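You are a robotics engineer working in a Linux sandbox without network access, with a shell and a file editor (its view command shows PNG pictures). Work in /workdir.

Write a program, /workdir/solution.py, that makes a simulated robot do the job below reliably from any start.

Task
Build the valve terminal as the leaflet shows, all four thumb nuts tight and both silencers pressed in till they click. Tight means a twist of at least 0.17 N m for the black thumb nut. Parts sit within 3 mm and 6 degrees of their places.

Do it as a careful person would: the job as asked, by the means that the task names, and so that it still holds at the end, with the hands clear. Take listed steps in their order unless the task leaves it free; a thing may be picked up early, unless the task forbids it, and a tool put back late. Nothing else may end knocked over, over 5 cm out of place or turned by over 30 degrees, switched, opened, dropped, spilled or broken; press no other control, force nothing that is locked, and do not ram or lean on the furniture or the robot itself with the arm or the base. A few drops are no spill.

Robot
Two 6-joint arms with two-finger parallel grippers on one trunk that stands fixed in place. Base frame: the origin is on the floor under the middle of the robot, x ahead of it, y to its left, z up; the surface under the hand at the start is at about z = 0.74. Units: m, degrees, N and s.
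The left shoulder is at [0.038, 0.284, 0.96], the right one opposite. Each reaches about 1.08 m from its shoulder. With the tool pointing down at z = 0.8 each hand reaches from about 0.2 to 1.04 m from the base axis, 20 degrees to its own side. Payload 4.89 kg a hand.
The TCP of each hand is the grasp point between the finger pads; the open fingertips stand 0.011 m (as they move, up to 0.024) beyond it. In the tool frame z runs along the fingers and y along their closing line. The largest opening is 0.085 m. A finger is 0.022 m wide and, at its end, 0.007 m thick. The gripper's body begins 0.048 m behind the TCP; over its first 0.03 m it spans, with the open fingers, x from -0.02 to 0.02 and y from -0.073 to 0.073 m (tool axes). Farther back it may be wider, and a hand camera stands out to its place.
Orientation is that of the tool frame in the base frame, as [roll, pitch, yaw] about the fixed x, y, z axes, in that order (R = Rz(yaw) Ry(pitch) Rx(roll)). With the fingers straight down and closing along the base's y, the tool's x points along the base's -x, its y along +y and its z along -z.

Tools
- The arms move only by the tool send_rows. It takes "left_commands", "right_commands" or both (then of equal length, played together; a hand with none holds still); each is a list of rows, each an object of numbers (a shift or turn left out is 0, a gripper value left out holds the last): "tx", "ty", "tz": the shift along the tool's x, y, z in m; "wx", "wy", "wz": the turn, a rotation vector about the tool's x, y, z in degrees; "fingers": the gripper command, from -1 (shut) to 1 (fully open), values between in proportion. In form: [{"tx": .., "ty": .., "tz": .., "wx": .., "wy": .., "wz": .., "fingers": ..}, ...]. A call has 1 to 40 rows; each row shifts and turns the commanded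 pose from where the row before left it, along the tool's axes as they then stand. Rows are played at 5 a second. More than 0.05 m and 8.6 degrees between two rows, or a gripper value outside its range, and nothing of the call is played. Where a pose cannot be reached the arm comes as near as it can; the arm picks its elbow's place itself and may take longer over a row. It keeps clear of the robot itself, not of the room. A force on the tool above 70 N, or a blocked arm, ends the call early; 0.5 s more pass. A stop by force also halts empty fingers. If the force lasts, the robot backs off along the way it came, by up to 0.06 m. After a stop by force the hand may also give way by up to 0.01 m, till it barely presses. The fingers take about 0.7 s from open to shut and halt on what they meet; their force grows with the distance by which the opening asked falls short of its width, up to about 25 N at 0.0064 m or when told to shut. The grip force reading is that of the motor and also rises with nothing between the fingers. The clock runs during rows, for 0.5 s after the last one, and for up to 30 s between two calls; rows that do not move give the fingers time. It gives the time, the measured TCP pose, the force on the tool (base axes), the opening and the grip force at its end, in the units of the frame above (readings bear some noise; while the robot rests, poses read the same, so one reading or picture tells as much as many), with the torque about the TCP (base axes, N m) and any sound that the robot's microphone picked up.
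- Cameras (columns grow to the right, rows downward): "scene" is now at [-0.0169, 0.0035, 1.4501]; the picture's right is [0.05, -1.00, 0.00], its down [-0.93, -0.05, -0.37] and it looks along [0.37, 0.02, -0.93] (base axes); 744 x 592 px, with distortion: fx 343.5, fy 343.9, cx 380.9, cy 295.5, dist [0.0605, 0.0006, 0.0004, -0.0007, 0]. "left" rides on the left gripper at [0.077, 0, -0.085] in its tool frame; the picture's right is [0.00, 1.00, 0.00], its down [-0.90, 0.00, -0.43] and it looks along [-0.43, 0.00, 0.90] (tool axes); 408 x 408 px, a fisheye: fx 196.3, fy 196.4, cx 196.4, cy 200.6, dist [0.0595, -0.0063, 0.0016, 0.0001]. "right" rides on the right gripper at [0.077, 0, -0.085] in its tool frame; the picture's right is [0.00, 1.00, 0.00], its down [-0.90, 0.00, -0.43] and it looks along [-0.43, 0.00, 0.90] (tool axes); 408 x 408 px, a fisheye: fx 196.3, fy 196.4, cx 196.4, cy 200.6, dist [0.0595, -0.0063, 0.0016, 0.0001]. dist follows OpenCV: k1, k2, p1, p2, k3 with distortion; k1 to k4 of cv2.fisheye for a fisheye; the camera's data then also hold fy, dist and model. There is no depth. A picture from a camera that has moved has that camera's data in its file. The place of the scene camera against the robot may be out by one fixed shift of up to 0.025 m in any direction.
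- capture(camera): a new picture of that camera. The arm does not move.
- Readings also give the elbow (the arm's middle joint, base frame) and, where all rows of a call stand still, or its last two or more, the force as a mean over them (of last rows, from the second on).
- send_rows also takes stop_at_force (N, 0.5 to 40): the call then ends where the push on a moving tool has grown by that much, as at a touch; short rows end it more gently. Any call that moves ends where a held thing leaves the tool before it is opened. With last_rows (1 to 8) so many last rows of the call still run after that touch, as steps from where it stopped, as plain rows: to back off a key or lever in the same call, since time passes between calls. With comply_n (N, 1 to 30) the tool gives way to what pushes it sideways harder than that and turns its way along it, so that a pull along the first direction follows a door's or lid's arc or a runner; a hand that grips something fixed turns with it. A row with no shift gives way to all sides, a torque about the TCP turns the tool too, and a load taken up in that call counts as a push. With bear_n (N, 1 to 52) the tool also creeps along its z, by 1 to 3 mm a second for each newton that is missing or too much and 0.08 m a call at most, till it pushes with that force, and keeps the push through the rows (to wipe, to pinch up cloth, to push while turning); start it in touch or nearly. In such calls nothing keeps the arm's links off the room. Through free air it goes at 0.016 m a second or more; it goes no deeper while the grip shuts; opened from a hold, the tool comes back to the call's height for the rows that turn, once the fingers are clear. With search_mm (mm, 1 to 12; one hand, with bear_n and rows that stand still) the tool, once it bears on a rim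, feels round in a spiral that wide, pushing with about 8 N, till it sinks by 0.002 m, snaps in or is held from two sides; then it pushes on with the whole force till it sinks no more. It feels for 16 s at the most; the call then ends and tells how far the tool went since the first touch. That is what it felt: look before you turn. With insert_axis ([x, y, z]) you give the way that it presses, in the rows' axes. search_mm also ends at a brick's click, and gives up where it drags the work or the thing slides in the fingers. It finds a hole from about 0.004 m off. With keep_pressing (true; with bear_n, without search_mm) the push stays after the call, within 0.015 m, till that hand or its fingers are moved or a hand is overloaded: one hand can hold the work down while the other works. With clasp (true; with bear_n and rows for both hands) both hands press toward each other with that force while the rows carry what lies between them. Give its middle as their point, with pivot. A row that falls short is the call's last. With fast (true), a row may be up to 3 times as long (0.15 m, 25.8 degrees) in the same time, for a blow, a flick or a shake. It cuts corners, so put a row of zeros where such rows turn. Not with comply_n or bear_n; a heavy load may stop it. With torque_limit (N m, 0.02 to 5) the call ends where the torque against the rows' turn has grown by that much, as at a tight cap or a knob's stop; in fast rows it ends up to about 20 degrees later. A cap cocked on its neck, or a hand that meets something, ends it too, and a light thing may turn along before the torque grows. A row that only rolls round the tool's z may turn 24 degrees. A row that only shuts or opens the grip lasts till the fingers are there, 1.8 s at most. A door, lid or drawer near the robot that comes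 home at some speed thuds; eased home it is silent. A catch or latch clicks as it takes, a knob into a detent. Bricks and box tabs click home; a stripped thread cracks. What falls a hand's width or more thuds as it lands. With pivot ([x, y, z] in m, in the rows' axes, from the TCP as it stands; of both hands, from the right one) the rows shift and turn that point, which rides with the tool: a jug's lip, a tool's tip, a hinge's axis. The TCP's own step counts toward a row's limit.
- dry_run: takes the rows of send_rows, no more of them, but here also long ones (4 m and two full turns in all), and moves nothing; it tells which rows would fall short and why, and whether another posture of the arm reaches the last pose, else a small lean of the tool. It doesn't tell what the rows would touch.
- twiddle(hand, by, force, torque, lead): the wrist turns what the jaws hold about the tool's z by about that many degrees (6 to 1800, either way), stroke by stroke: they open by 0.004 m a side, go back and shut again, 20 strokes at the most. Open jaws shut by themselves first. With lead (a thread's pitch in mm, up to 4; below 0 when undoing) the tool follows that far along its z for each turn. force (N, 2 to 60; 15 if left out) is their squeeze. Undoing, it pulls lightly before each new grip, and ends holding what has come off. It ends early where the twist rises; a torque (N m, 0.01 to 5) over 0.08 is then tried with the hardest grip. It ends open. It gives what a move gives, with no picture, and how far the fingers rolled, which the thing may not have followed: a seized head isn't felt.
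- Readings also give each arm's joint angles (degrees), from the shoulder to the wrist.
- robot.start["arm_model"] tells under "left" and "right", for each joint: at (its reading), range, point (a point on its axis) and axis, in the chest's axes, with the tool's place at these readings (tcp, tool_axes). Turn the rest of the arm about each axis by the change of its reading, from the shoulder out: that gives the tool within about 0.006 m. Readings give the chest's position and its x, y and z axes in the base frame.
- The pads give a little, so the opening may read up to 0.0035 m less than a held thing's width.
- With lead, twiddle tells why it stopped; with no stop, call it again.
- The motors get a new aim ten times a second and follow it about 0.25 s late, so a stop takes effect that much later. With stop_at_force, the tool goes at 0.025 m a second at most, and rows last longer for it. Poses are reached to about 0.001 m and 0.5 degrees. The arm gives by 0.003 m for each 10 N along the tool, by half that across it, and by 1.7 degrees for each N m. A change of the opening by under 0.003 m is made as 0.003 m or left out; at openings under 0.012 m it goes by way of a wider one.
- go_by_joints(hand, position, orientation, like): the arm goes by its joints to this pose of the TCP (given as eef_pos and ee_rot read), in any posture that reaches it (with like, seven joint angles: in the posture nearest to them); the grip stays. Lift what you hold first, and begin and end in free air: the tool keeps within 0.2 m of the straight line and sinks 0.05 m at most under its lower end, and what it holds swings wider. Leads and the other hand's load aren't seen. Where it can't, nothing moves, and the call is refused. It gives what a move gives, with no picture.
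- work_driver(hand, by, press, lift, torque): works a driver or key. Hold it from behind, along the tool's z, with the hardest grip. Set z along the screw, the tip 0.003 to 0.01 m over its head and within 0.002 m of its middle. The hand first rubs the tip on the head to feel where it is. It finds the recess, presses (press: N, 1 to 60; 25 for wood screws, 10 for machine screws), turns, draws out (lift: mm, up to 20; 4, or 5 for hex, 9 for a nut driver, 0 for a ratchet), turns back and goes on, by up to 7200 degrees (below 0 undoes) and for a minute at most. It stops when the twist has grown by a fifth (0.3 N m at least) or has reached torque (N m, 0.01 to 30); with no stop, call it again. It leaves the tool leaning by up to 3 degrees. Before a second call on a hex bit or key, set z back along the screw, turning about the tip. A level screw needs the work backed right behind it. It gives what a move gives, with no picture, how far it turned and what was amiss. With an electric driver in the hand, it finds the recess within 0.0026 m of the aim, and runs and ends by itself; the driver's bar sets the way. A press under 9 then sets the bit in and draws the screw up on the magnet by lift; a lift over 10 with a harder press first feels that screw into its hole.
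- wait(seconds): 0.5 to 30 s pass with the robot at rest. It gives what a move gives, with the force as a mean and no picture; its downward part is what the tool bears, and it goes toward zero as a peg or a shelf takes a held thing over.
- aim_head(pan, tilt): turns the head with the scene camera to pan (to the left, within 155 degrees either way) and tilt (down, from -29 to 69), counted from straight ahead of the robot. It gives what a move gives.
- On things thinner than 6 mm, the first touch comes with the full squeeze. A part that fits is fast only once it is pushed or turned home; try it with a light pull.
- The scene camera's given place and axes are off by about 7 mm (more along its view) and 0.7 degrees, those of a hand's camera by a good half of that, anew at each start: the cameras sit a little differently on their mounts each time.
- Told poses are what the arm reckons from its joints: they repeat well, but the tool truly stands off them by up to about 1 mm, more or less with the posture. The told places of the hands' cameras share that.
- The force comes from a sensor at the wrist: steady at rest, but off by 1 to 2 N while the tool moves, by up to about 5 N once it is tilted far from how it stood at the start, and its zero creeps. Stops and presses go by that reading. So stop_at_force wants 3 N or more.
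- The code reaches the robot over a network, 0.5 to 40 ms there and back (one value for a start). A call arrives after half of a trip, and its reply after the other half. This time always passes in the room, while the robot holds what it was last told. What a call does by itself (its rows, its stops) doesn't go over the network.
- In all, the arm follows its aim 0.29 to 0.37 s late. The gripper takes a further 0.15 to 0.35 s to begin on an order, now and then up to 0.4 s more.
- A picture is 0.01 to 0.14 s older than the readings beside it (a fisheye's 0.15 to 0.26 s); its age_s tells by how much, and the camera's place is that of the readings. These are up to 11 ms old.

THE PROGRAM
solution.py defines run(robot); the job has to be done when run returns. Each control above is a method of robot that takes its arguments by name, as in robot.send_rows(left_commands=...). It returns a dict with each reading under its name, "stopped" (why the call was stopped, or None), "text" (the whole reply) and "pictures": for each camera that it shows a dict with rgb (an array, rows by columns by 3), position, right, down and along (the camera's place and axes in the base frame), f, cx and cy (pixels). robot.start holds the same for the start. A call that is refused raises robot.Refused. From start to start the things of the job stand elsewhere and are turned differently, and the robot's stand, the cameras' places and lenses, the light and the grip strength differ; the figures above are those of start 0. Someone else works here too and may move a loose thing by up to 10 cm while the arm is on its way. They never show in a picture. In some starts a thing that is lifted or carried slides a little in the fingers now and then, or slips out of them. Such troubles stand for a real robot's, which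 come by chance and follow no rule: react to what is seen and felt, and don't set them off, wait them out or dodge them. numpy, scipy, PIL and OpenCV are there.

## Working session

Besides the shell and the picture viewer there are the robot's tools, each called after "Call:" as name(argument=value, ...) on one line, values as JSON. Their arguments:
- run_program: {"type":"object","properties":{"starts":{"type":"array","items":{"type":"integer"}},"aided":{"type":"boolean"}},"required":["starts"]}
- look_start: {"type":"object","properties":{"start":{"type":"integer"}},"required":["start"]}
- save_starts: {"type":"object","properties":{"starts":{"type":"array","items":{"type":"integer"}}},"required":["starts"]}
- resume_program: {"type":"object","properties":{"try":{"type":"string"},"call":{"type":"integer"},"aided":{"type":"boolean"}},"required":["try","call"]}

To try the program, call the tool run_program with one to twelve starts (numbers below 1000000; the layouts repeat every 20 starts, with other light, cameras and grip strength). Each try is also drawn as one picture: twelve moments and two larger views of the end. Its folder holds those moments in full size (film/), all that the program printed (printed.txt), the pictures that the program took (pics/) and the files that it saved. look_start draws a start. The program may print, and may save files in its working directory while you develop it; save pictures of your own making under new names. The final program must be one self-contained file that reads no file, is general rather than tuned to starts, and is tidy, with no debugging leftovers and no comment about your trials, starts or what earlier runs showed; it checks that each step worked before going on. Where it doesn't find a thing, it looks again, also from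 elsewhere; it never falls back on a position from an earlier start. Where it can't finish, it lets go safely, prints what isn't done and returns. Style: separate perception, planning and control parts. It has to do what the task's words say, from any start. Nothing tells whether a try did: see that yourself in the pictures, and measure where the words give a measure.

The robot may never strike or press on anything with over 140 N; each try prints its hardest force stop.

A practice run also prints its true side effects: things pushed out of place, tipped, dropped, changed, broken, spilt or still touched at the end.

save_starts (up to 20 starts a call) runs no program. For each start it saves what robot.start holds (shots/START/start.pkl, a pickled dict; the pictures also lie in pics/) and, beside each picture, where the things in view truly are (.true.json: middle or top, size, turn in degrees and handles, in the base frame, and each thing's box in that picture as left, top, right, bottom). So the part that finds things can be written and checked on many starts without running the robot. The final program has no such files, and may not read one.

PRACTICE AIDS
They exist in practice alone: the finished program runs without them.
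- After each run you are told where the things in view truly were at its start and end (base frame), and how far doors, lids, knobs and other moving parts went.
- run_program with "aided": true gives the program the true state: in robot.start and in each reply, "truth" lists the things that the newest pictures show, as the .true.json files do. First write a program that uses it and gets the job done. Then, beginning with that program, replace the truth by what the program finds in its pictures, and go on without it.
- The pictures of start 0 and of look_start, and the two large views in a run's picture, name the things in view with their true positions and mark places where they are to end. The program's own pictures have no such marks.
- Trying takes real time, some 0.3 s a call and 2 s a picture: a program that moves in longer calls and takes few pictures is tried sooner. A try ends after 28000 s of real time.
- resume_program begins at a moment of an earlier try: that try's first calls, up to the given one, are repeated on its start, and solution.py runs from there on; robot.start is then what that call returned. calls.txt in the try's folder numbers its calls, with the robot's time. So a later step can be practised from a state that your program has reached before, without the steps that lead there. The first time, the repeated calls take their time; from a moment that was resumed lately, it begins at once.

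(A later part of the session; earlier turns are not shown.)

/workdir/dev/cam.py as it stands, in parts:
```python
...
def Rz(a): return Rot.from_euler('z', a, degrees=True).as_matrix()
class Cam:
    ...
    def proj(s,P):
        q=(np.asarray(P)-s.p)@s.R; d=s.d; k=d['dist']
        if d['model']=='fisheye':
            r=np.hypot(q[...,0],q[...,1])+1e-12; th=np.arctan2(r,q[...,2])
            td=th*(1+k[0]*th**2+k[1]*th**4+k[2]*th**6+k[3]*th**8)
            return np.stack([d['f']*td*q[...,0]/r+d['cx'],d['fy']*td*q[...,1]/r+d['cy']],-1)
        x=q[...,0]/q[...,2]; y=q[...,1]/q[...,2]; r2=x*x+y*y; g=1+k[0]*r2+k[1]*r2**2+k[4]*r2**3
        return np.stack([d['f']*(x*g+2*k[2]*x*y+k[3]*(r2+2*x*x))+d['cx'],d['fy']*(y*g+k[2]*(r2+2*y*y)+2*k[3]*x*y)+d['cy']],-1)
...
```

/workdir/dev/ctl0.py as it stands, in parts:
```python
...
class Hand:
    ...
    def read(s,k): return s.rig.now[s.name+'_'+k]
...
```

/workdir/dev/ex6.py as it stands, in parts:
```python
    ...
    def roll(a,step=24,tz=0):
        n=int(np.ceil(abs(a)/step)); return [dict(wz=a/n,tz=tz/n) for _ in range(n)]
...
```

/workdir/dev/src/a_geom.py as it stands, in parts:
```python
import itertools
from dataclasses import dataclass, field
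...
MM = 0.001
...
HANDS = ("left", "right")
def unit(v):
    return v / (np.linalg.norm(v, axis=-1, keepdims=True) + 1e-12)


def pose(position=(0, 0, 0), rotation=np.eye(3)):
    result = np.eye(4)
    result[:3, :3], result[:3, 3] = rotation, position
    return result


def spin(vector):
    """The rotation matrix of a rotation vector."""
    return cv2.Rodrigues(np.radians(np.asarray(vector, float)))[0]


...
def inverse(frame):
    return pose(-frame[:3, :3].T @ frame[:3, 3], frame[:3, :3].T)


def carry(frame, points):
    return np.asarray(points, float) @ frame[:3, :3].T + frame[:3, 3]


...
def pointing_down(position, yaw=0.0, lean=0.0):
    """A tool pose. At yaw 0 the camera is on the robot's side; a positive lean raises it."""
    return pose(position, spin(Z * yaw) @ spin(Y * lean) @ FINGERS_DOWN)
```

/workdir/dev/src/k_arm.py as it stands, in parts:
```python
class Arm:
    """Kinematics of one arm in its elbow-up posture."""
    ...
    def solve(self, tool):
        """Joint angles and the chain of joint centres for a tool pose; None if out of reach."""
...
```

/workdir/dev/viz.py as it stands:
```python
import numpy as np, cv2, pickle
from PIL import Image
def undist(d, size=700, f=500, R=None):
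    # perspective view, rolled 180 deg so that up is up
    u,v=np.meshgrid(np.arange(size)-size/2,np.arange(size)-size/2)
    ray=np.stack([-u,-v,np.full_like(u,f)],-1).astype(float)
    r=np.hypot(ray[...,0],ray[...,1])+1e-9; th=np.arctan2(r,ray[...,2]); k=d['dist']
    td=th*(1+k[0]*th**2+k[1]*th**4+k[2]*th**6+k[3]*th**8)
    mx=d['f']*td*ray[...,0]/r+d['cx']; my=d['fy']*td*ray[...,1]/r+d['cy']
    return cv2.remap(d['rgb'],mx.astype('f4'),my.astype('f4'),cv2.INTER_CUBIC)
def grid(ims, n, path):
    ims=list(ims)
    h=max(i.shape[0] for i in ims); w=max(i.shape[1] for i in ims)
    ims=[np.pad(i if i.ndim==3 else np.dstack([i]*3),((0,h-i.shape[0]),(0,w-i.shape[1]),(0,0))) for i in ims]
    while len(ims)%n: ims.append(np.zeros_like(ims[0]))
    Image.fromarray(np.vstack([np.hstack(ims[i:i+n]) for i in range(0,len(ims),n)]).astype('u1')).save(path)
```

View /workdir/tmp/all_scene.png

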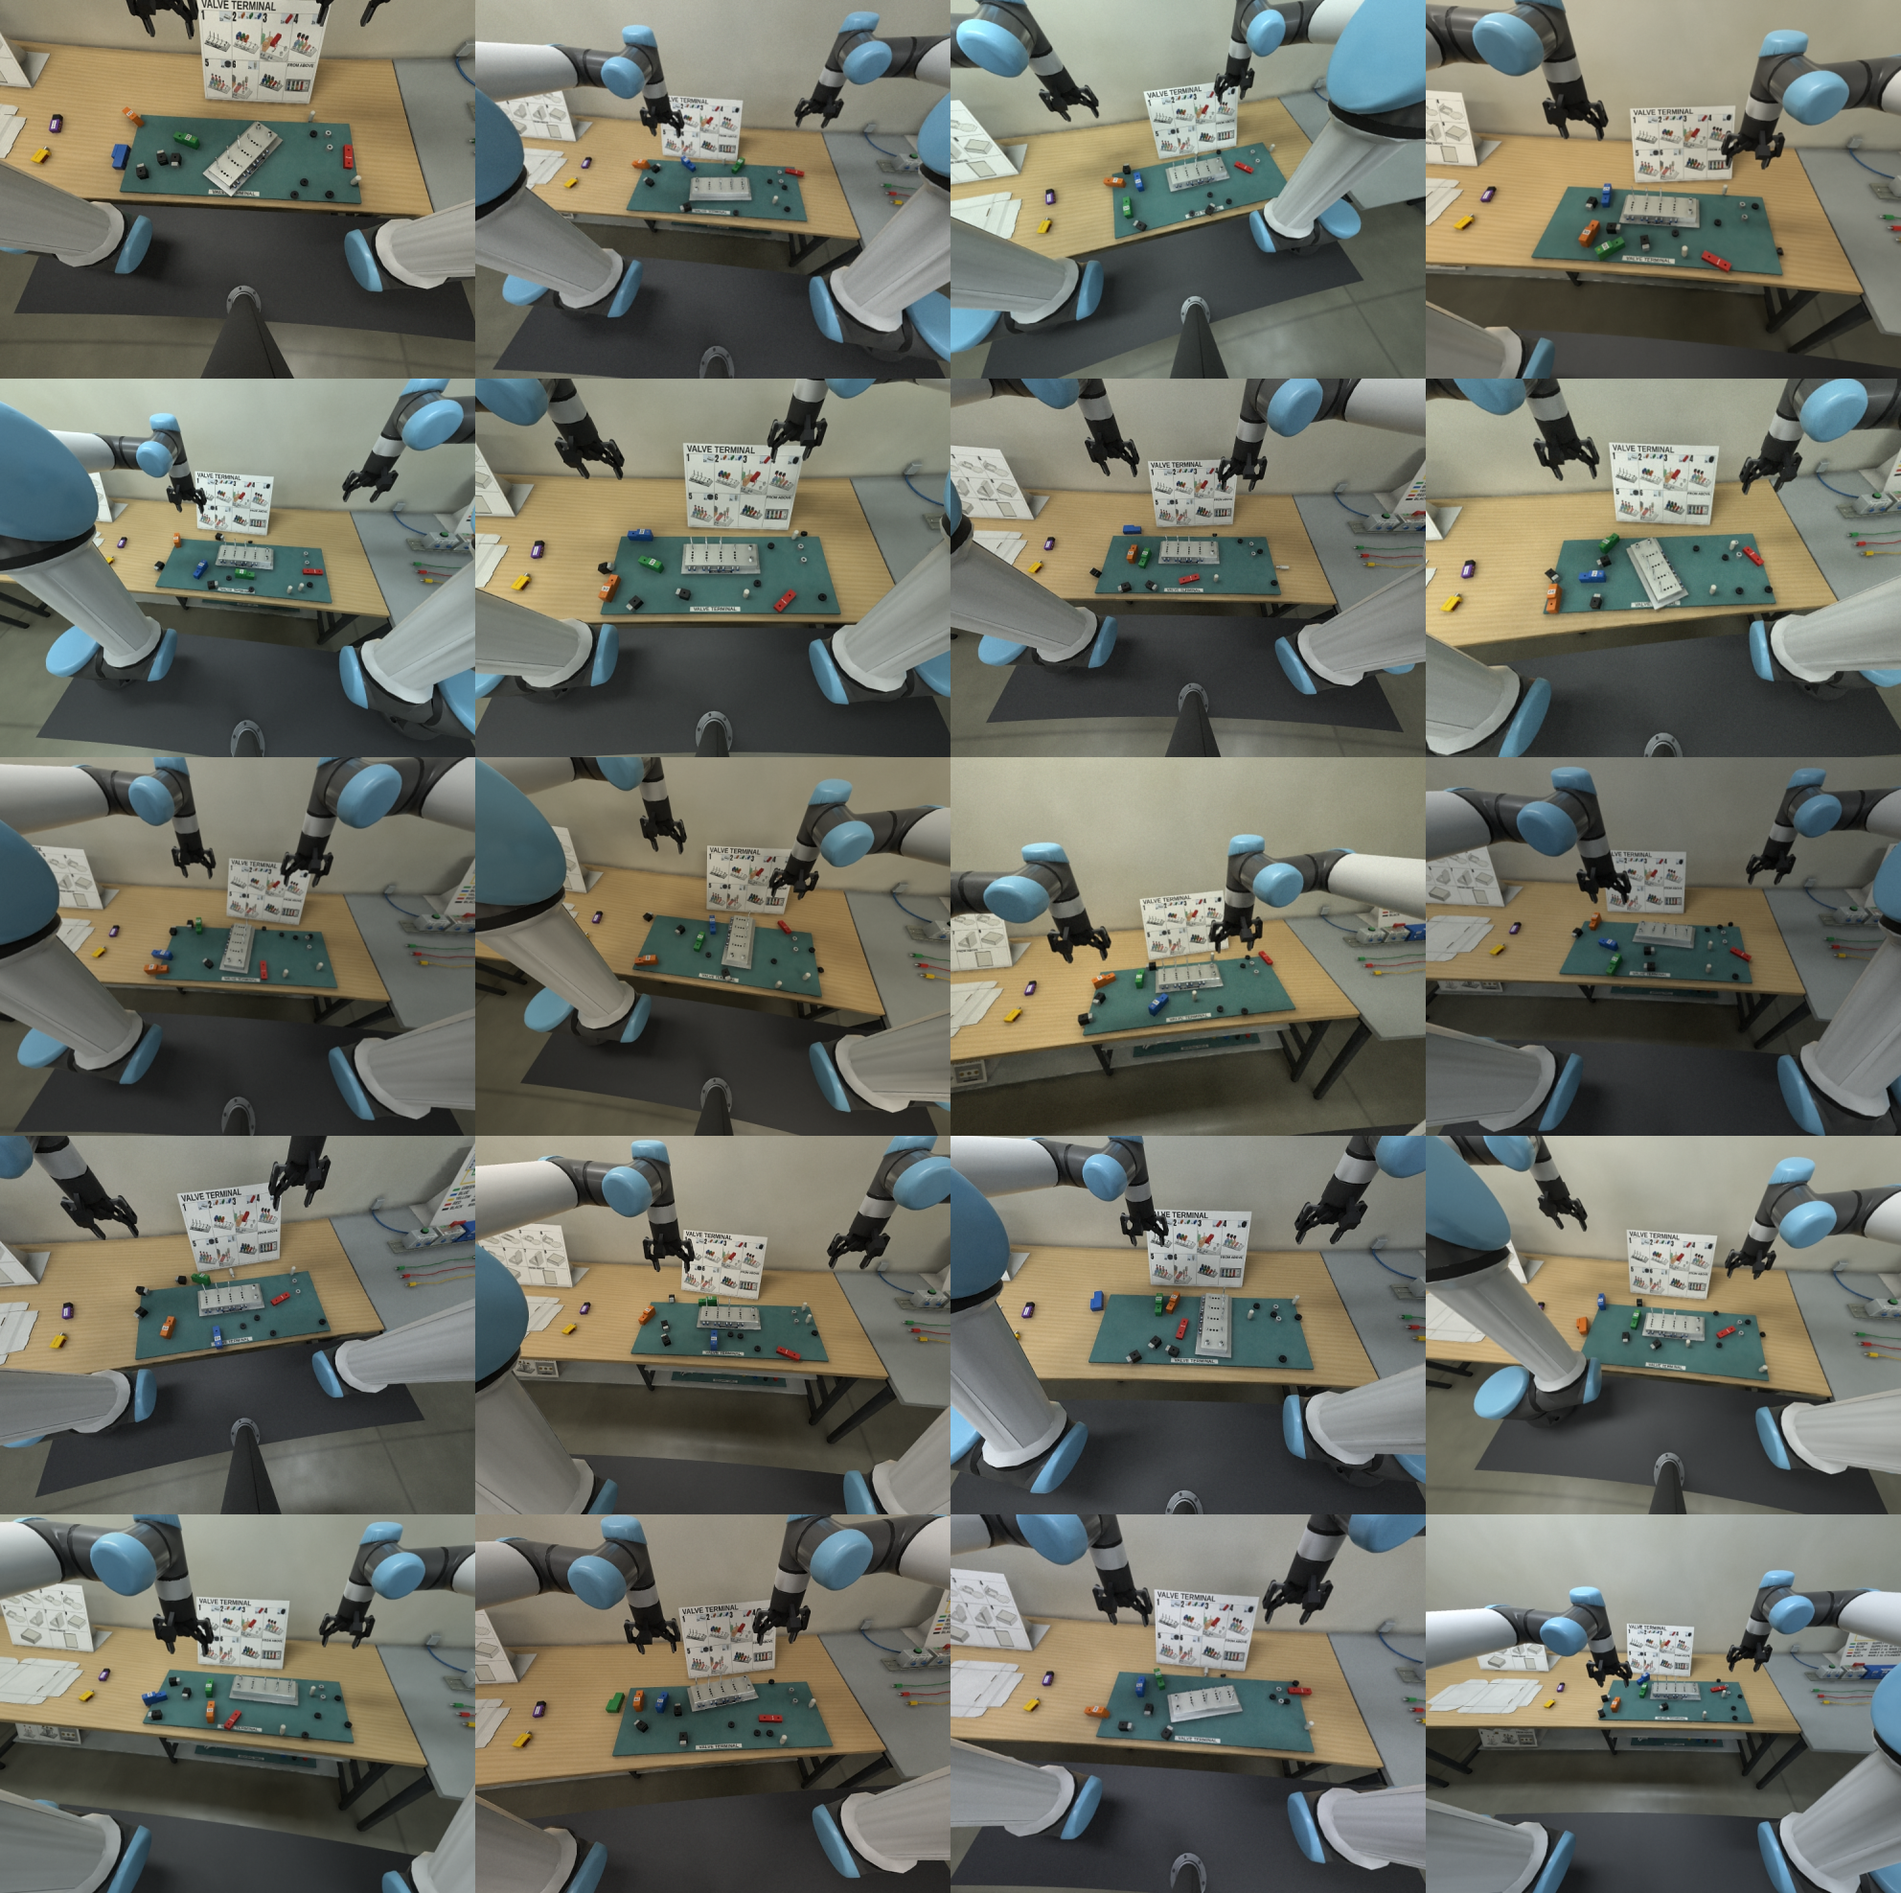

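```bash
cd /workdir/dev; cat > t1.py <<'EOF'
import pickle,numpy as np,cv2
from viz import *
from cam import *
S3=pickle.load(open('../runs/003_start5/shots.pkl','rb')); S7=pickle.load(open('../runs/007_start5/shots.pkl','rb')); S5=pickle.load(open('../runs/005_start5/shots.pkl','rb'))
sc=pickle.load(open('../shots/5/start.pkl','rb'))['pictures']['scene']
c0=np.array([0.686,-0.097,0.74]); R=Rz(-92)
out=[]
for s in (S3[0],S3[3],S7[4],S7[7],S7[2],S7[25]):
    c=Cam(s); im=cv2.resize(s['rgb'],None,fx=1.6,fy=1.6,interpolation=cv2.INTER_CUBIC)
    def line(a,b,col):
        P=c0+(np.array(a)+np.linspace(0,1,40)[:,None]*(np.array(b)-np.array(a)))@R.T/1000
        for q in (c.proj(P)+0.5)*1.6-0.5: cv2.circle(im,tuple(int(round(v)) for v in q),1,col,-1)
    for x in (-210,210):
        line((x,-96,0),(x,96,0),(255,0,0)); line((x,-96,0),(x,39,265),(0,255,0))
    line((-210,-96,0),(210,-96,0),(255,0,0)); line((-210,96,0),(210,96,0),(255,0,0)); line((-210,39,265),(210,39,265),(0,255,0))
    out.append(im[::-1,::-1])
grid(out,3,'../tmp/leaf.png')
EOF
python t1.py
cat > t2.py <<'EOF'
exec(open('src/a_geom.py').read()); exec(open('src/k_arm.py').read())
import pickle,json
for s in range(20):
    st=pickle.load(open(f'../shots/{s}/start.pkl','rb')); T=json.load(open(f'../shots/{s}/pics/000_scene.true.json'))
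    T=T if isinstance(T,list) else T.get('things',T)
    m=[t for t in T if t['name']=='valve manifold'][0]; M=pose((*m['centre'][:2],0.79),spin(Z*m['yaw']))
    o=''
    for h in HANDS:
        a=Arm(st['arm_model'][h],np.array(st['chest position'])); o+=' '+h[0]+': '
        for p in [(-.104,.024,.09),(-.052,.024,.09),(0,.024,.09),(.052,.024,.05),(.11,.025,.08),(.11,-.025,.08)]:
            j=a.solve(pointing_down(carry(M,p))); o+='%4.0f'%(j[0][2] if j else -1)
    print(s,o, st['left_eef_pos'],st['left_ee_rot'],st['right_eef_pos'], st['chest position'])
print(a.range,a.upper,a.fore,a.link,a.offset,a.tool,a.base)
EOF
python t2.py
```

```text
0  l:  134 127 119 113 102 100 r:  106 108 108 110 107 116 [0.5203, 0.2088, 1.0776] [180.0, 0.0, -180.0] [0.527, -0.1917, 1.1117] [-0.0001, 0.0001, 0.96]
1  l:   93 100 107 115 120 113 r:  107 102  96  91  81  73 [0.558, 0.2616, 1.0325] [-180.0, 0.0, 180.0] [0.655, -0.2882, 1.0429] [-0.0001, 0.0, 0.9603]
2  l:  102  94  86  79  66  72 r:  110 116 121 127 129 136 [0.5985, 0.2478, 1.0272] [-179.9, 0.0, -179.8] [0.5989, -0.3179, 1.0113] [-0.0002, 0.0002, 0.9601]
3  l:  103  99  95  91  82  90 r:   56  66  75  84  90  97 [0.5507, 0.2768, 1.1062] [-180.0, 0.0, 180.0] [0.5352, -0.1668, 1.0479] [0.0, 0.0001, 0.9601]
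4  l:  103  99  95  91  82  90 r:   56  66  75  84  90  97 [0.6074, 0.3117, 1.0101] [-179.9, -0.1, -179.9] [0.6452, -0.3423, 1.0702] [0.0002, -0.0, 0.9601]
5  l:  116 110 104  99  88  94 r:   95 102 109 117 121 127 [0.5443, 0.3207, 1.0362] [-180.0, 0.0, -180.0] [0.6143, -0.2236, 1.0511] [-0.0001, 0.0001, 0.96]
6  l:  115 110 104 100  90  96 r:   81  89  96 105 109 116 [0.5766, 0.2634, 1.0931] [180.0, 0.0, 180.0] [0.5421, -0.143, 1.0684] [0.0, 0.0001, 0.9599]
7  l:  115 113 110 109 102  95 r:  123 116 109 103  91  95 [0.5874, 0.1796, 1.073] [179.9, 0.0, -180.0] [0.5094, -0.3496, 1.041] [-0.0001, 0.0001, 0.96]
8  l:   87  95 103 112 118 123 r:   83  90  97 104 108 101 [0.6075, 0.2102, 1.0825] [-180.0, 0.0, 180.0] [0.5358, -0.1657, 1.1117] [-0.0, -0.0, 0.96]
9  l:   81  89  96 105 109 116 r:   94 101 108 116 121 114 [0.6239, 0.2905, 1.0935] [-180.0, 0.0, -180.0] [0.5359, -0.1633, 1.0152] [0.0001, 0.0001, 0.9598]
10  l:   63  56  46  37  -1  35 r:   47  56  63  70  74  84 [0.5503, 0.2456, 1.0715] [-180.0, 0.0, -180.0] [0.5306, -0.1798, 1.0806] [0.0001, -0.0001, 0.96]
11  l:   80  85  90  95  97  88 r:   85  78  69  61  46  32 [0.5094, 0.235, 1.0755] [180.0, 0.1, -179.9] [0.6898, -0.2964, 1.0406] [-0.0001, 0.0001, 0.9599]
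12  l:  117 111 105 100  90  95 r:   95 102 109 117 121 127 [0.5204, 0.2913, 1.0498] [-180.0, 0.1, 180.0] [0.5111, -0.2298, 1.0992] [-0.0001, 0.0001, 0.9601]
13  l:   68  63  56  49  34  49 r:   25  40  50  60  65  76 [0.622, 0.2052, 1.0958] [-180.0, 0.0, 180.0] [0.6683, -0.3497, 1.0987] [0.0, 0.0, 0.9599]
14  l:   73  81  88  97 101 109 r:  103 111 117 125 130 124 [0.6412, 0.1547, 1.0032] [-180.0, 0.0, 180.0] [0.5445, -0.3508, 1.089] [0.0002, 0.0, 0.9601]
15  l:  121 116 110 106  96 102 r:   87  95 103 111 116 122 [0.661, 0.46, 1.0752] [-180.0, 0.0, 180.0] [0.5199, -0.2093, 1.0179] [-0.0, -0.0001, 0.9602]
16  l:   60  68  75  83  87  77 r:   82  76  69  63  50  36 [0.5062, 0.2415, 1.0926] [-180.0, -0.1, 179.9] [0.6801, -0.2054, 1.0326] [0.0, -0.0001, 0.9601]
17  l:   91  84  75  67  52  60 r:   82  87  91  97  98 107 [0.5429, 0.1379, 1.0491] [180.0, 0.0, -179.8] [0.5174, -0.2159, 1.0822] [-0.0001, -0.0, 0.9601]
18  l:   90  99 107 117 124 120 r:  121 117 113 110 103  96 [0.515, 0.2225, 1.0763] [180.0, 0.1, -180.0] [0.5146, -0.2228, 1.1061] [0.0001, 0.0001, 0.96]
19  l:   51  43  32  20  -1  21 r:    8  31  42  53  57  70 [0.5191, 0.2121, 1.0492] [-180.0, 0.0, -180.0] [0.6041, -0.2829, 1.0645] [0.0, -0.0, 0.96]
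[[-170.  170.]
 [ -95.  112.]
 [   2.  164.]
 [ -66.  273.]
 [-170.  170.]
 [-175.  175.]] 0.425028298246333 0.3920182812190928 0.10005515795137715 0.13402424789875442 0.24201996 [ 0.06 -0.42  0.96]
```

View /workdir/tmp/leaf.png

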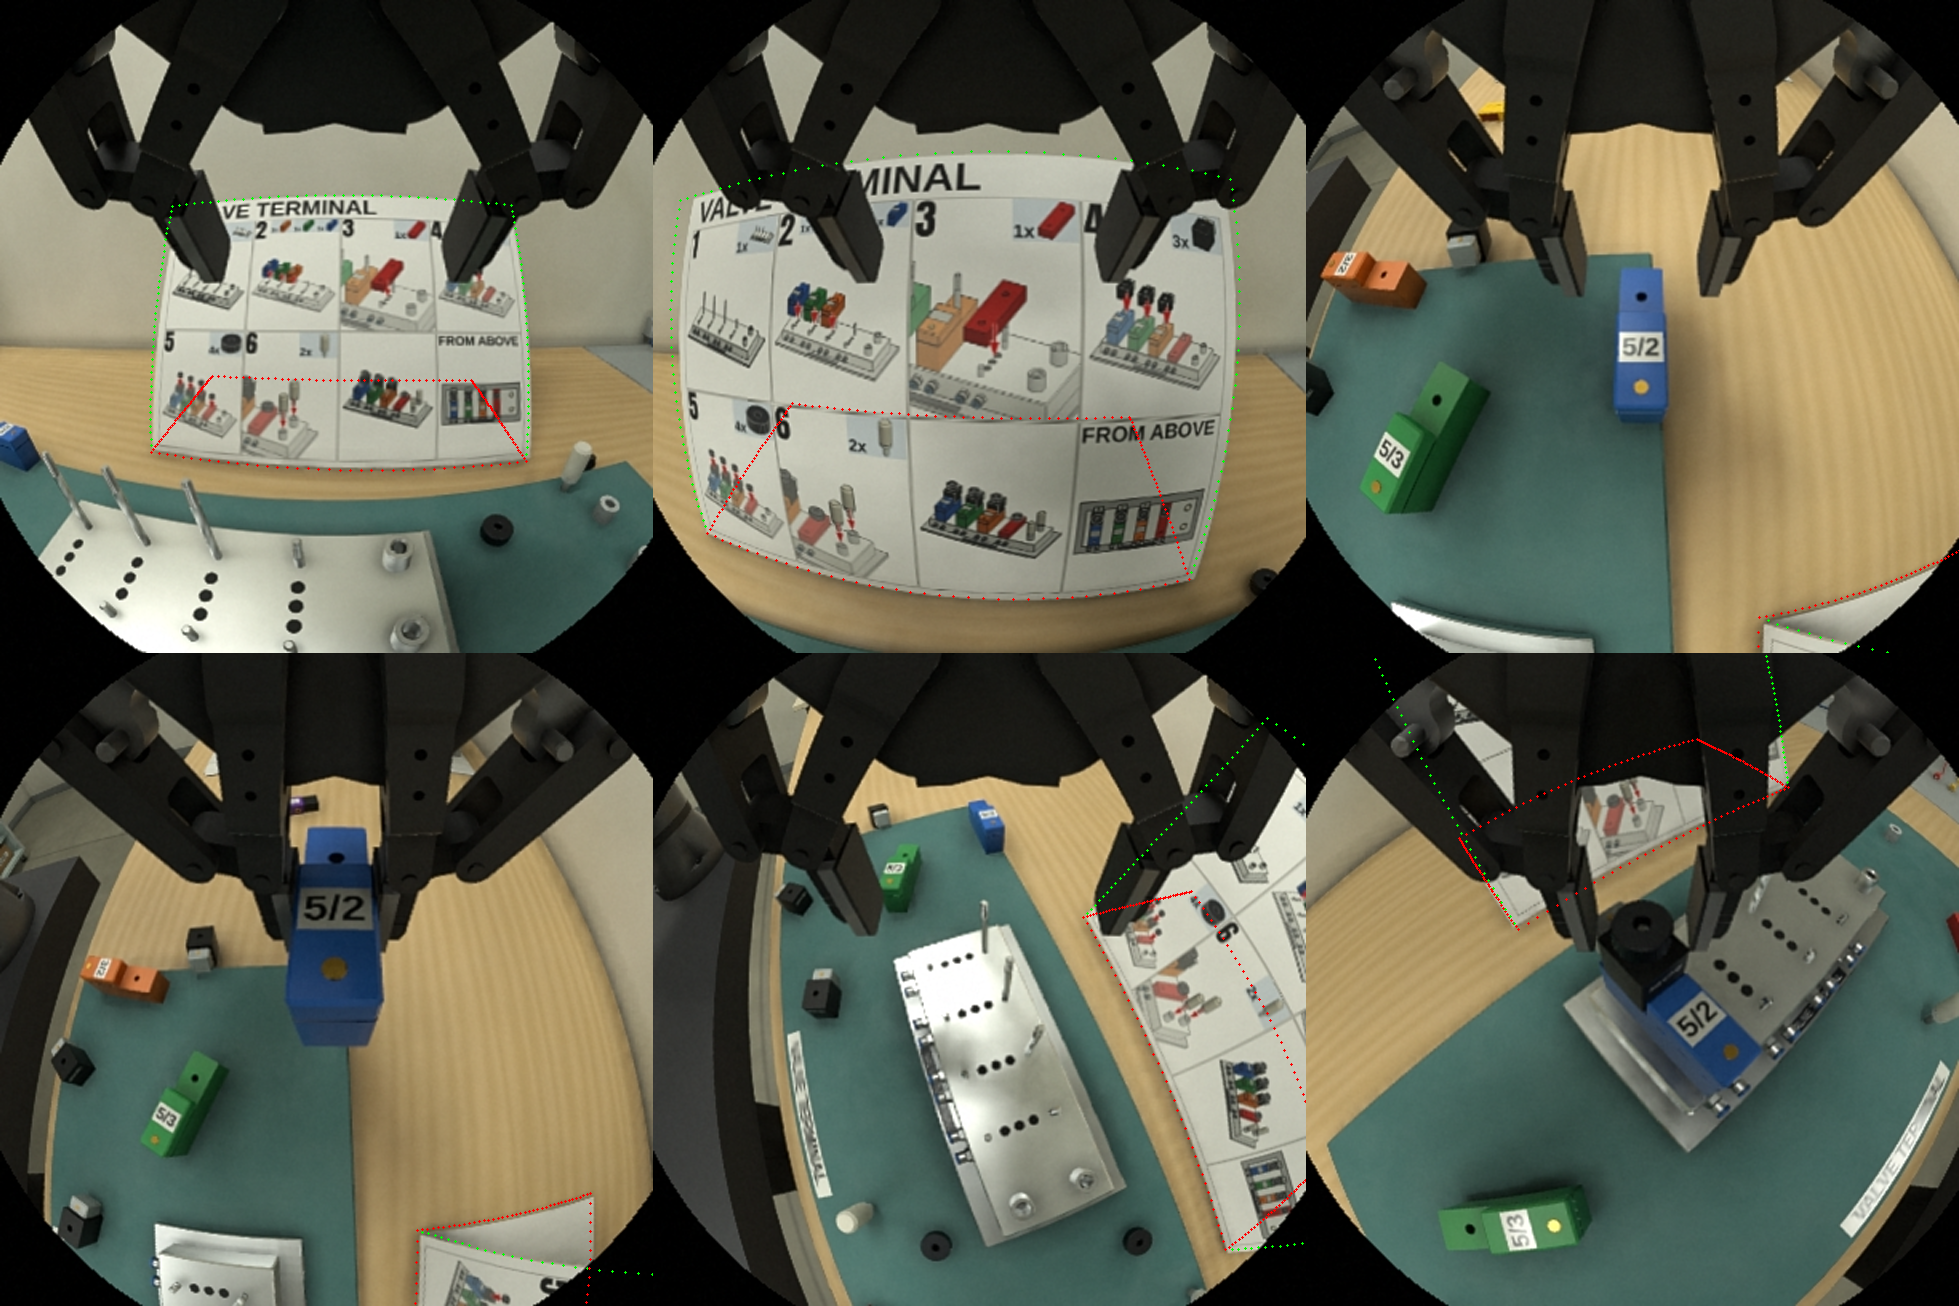

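```bash
cd /workdir/dev; cat > src/b_shapes.py <<'EOF'
class Solid:
    """A convex prism between two outlines (in mm), and points along its edges.

    A smooth solid is round: its side edges show only as its outline.  A mark is a patch of
    paint on the solid listed before it."""

    def __init__(self, low, high, paint=None, smooth=False, mark=False):
        low, high = np.array(low, float) * MM, np.array(high, float) * MM
        self.paint, self.mark, self.corners = paint, mark, np.vstack([low, high])
        self.middle = self.corners.mean(axis=0)
        low_next, high_next = np.roll(low, -1, axis=0), np.roll(high, -1, axis=0)
        sides = unit(np.cross(low_next - low, high - low))
        sides *= np.sign(np.sum(sides * (low - self.middle), axis=1))[:, None]
        lid = unit(np.cross(high[1] - high[0], high[2] - high[0]))
        lid *= np.sign(lid @ (high[0] - self.middle))
        self.lid, self.normals = lid, np.vstack([sides, lid, -lid])
        self.offsets = (self.corners @ self.normals.T).max(axis=0)
        edges = [(a, b, lid if mark else side, lid, False) for a, b, side in zip(high, high_next, sides)]
        if not mark:
            edges += [(a, b, side, -lid, False) for a, b, side in zip(low, low_next, sides)]
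            edges += [(*edge, smooth) for edge in zip(low, high, np.roll(sides, 1, axis=0), sides)]
        counts = [int(np.clip(np.linalg.norm(b - a) / (1.5 * MM), 1, 60)) for a, b, *_ in edges]
        start, end, one, other, self.smooth = (np.repeat(column, counts, axis=0) for column in zip(*edges))
        along = np.concatenate([(np.arange(count) + 0.5) / count for count in counts])
        self.points, self.tangents = start + along[:, None] * (end - start), unit(end - start)
        self.faces = np.stack([one, other])

    def blocks(self, eye, points):
        """Which of the points this solid hides from the eye."""
        closing = (points - eye) @ self.normals.T
        cuts = (self.offsets - self.normals @ eye) / np.where(closing == 0, 1e-12, closing)
        enter = np.where(closing < 0, cuts, -np.inf).max(axis=1)
        return (enter < np.where(closing >= 0, cuts, np.inf).min(axis=1)) & (enter > 0) & (enter < 0.995)


def box(x, y, z, paint=None, **options):
    outline = [(x[0], y[0]), (x[1], y[0]), (x[1], y[1]), (x[0], y[1])]
    return Solid([(*p, z[0]) for p in outline], [(*p, z[1]) for p in outline], paint, **options)


def cylinder(x, y, radius, z, paint=None, top_radius=None, **options):
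    angles = np.linspace(0, 2 * np.pi, 24 if radius > 5 else 16, endpoint=False)
    ring = lambda r, height: [(x + r * np.cos(a), y + r * np.sin(a), height) for a in angles]
    return Solid(ring(radius, z[0]), ring(top_radius or radius, z[1]), paint, smooth=True, **options)


def slab(x, outline, paint=None):
    """A prism along x with an outline in y and z."""
    return Solid([(x[0], *p) for p in outline], [(x[1], *p) for p in outline], paint)


def spot(x, y, z, radius, paint, facing=1):
    return cylinder(x, y, radius, (z, z + 0.02 * facing), paint, mark=True)


def patch(x, y, z, paint):
    return box(x, y, (z, z + 0.02), paint, mark=True)


class Shape:
    """A rigid thing made of solids."""

    def __init__(self, *solids):
        self.solids = solids
        self.hull = [solid for solid in solids if not solid.mark]
        self.corners = np.vstack([solid.corners for solid in self.hull])
        self.low, self.high = self.corners.min(axis=0), self.corners.max(axis=0)
        self.middle = (self.low + self.high) / 2
        self.normals = np.vstack([solid.normals for solid in self.hull])
        self.offsets = np.concatenate([solid.offsets for solid in self.hull])
        self.firsts = np.cumsum([0] + [len(solid.offsets) for solid in self.hull[:-1]])
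        self.skin = np.vstack([self.corners] + [s.points[::max(2, len(s.points) // 150)] for s in self.hull])

    def distance(self, points, limit):
        """How near the nearest of the points comes (negative inside), at most limit."""
        points = points[np.all((points > self.low - limit) & (points < self.high + limit), axis=1)]
        if not len(points):
            return limit
        heights = self.normals @ points.T - self.offsets[:, None]
        return min(limit, np.maximum.reduceat(heights, self.firsts, axis=0).min())


@dataclass(eq=False)
class Body:
    """A shape at a pose."""
    shape: Shape
    pose: np.ndarray

    @property
    def middle(self):
        return carry(self.pose, self.shape.middle)

    def distance(self, other, limit):
        """The gap to another body (negative where they overlap), at most limit."""
        into = inverse(self.pose) @ other.pose
        corners = carry(into, other.shape.corners)
        if np.any(corners.min(axis=0) > self.shape.high + limit) or np.any(corners.max(axis=0) < self.shape.low - limit):
            return limit
        return min(self.shape.distance(carry(into, other.shape.skin), limit),
                   other.shape.distance(carry(inverse(into), self.shape.skin), limit))


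EOF
cat > src/c_things.py <<'EOF'
# =====================================================================================
# The things of the job, and the hand.  Shapes are given in mm.
# =====================================================================================

TABLE_HEIGHT = 0.74
MAT_THICKNESS = 0.012
MANIFOLD_HEIGHT = 0.038
STATIONS = (-104, -52, 0, 52)
STUD_Y = 24
PORTS = ((109.7, 25), (109.7, -25))


def fingertip(width):
    """How far the fingertips stand beyond the TCP at an opening; they move on an arc."""
    return np.sqrt(0.0572 ** 2 - (width / 2 - 0.0052) ** 2) - 0.0325


@functools.lru_cache(maxsize=None)
def hand_shape(width_mm):
    """The gripper, its camera and the wrist in the tool frame."""
    tip, pad = fingertip(width_mm * MM) / MM, width_mm / 2
    links = (((-11, 11), [(pad, tip), (pad + 7.5, tip), (pad + 13, tip - 26), (pad + 13, tip - 38), (pad, tip - 38)]),
             ((-14, 14), [(pad + 2, tip - 36), (pad + 14, tip - 32), (pad + 32, tip - 44), (pad + 2, tip - 54)]),
             ((-20, 20), [(pad + 2, tip - 42), (pad + 13, tip - 42), (20, -84), (7, -84)]),
             ((-17, 17), [(pad + 13, tip - 44), (pad + 32, tip - 44), (70, -68), (66, -90), (20, -90)]))
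    fingers = [slab(x, [(side * y, z) for y, z in outline]) for x, outline in links for side in (1, -1)]
    return Shape(*fingers, box((-20, 20), (-42, 42), (-97, -48)), box((-57, 38), (-38, 38), (-115, -76)),
                 cylinder(0, 0, 44, (-200, -97)), box((38, 100), (-17, 17), (-116, -78)))
EOF
sed -i 's/^import itertools/import functools\nimport itertools/' src/a_geom.py
cat > t3.py <<'EOF'
for m in ('a_geom','b_shapes','c_things'): exec(open(f'src/{m}.py').read())
import pickle
from viz import *
from cam import Cam
a_=np.radians(25.5); MR=np.array([[0,1,0],[-np.cos(a_),0,-np.sin(a_)],[-np.sin(a_),0,np.cos(a_)]]).T; MP=np.array([0.077,0,-0.0843])
def tool(r,h): return pose(r[h+'_eef_pos'],Rotation.from_euler('xyz',r[h+'_ee_rot'],degrees=True).as_matrix())
S5=pickle.load(open('../runs/005_start5/shots.pkl','rb')); S7=pickle.load(open('../runs/007_start5/shots.pkl','rb'))
out=[]
for s in (S5[14],S5[16],S7[7],S5[21],S5[23],S5[26]):
    c=Cam(s,np.array([-0.6e-3,2.4e-3,0.8e-3,0,0,0]) if s['cam']=='left' else None); k=1.6
    T=tool(s['read'],'left'); w=s['read']['left_width']; sh=hand_shape(round(w*1000))
    im=cv2.resize((255*(s['rgb']/255)**0.5).astype('u1'),None,fx=k,fy=k,interpolation=cv2.INTER_CUBIC)
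    eye=carry(inverse(T),c.p)
    for so in sh.solids[:-1] if s['cam']=='left' else sh.solids:
        P=so.points; f=np.sum(so.faces*(P-eye),2)<0; v=np.where(so.smooth,f[0]^f[1],f[0]|f[1])
        for o in sh.solids[:-1]:
            if o is not so: v&=~o.blocks(eye,P)
        for q in (c.proj(carry(T,P[v]))+0.5)*k-0.5: cv2.circle(im,tuple(int(round(x)) for x in q),0,(255,255,0),-1)
    out.append(im[::-1,::-1]); print(w)
grid(out,3,'../tmp/hand.png')
EOF
python t3.py
```

```text
0.0853
0.0853
0.0259
0.0853
0.0853
0.0853
```

View /workdir/tmp/hand.png

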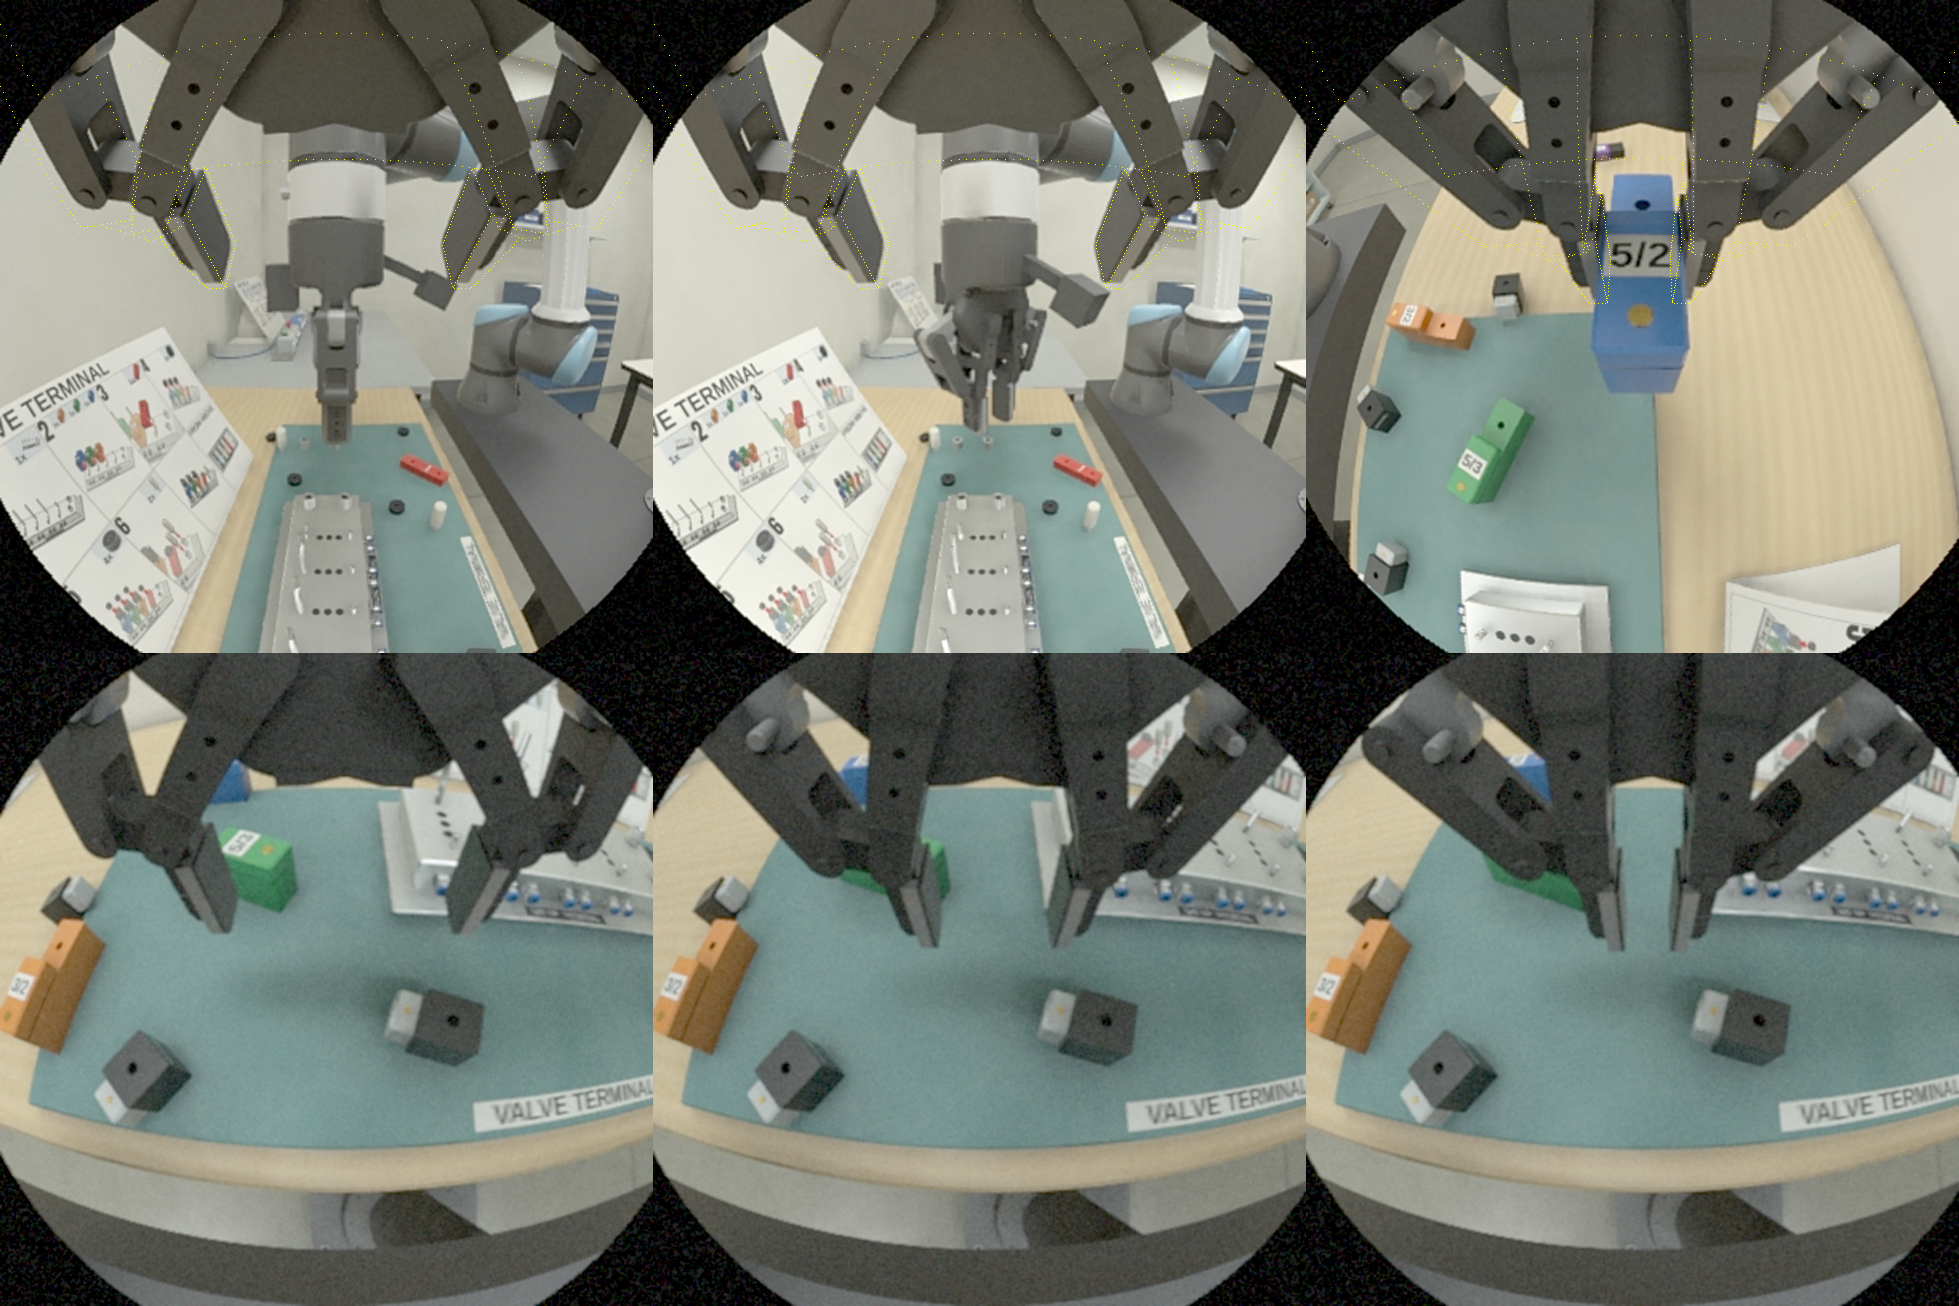

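```bash
cd /workdir/dev; python - <<'EOF'
import re
s=open('src/c_things.py').read()
i=s.index('    links = ('); 
s=s[:i]+'''    links = (((-11, 11), [(pad, tip), (pad + 7.5, tip), (pad + 13, tip - 16), (pad + 13, tip - 38), (pad, tip - 38)]),
             ((-14, 14), [(pad + 3, tip - 39), (pad + 14, tip - 38), (pad + 31, tip - 45), (pad + 3, tip - 53)]),
             ((-20, 20), [(pad + 2, tip - 42), (pad + 13, tip - 45), (19, -84), (7, -84)]),
             ((-14, 14), [(pad + 15, tip - 48), (pad + 31, tip - 45), (69, -68), (66, -90), (20, -90)]))
    fingers = [slab(x, [(side * y, z) for y, z in outline]) for x, outline in links for side in (1, -1)]
    return Shape(*fingers, box((-20, 20), (-42, 42), (-97, -66)), box((-57, 38), (-38, 38), (-115, -76)),
                 cylinder(0, 0, 44, (-200, -97)), box((38, 100), (-17, 17), (-116, -78)))
'''
open('src/c_things.py','w').write(s)
s=open('t3.py').read()
s=s.replace("(S5[14],S5[16],S7[7],S5[21],S5[23],S5[26])","(S5[14],S5[18],S5[20],S5[21],S5[23],S5[26])")
s=s.replace("T=tool(s['read'],'left'); w=s['read']['left_width']","T=tool(s['read'],'right'); w=s['read']['right_width']").replace("if s['cam']=='left' else None","if s['cam']=='left' else pickle.load(open('cal5r.pkl','rb'))[:6]")
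s=s.replace("sh.solids[:-1] if s['cam']=='left' else","sh.solids[:-1] if s['cam']=='right' else")
s=s.replace("k=1.6","k=1.6 if s['cam']=='right' else 3.2").replace("out.append(im[::-1,::-1])","out.append(im[::-1,::-1] if k<2 else im[::-1,::-1][260:260+653,320:320+653])")
open('t3.py','w').write(s)
EOF
python t3.py
```

```text
0.0853
0.0259
0.0259
0.0853
0.0451
0.0181
```

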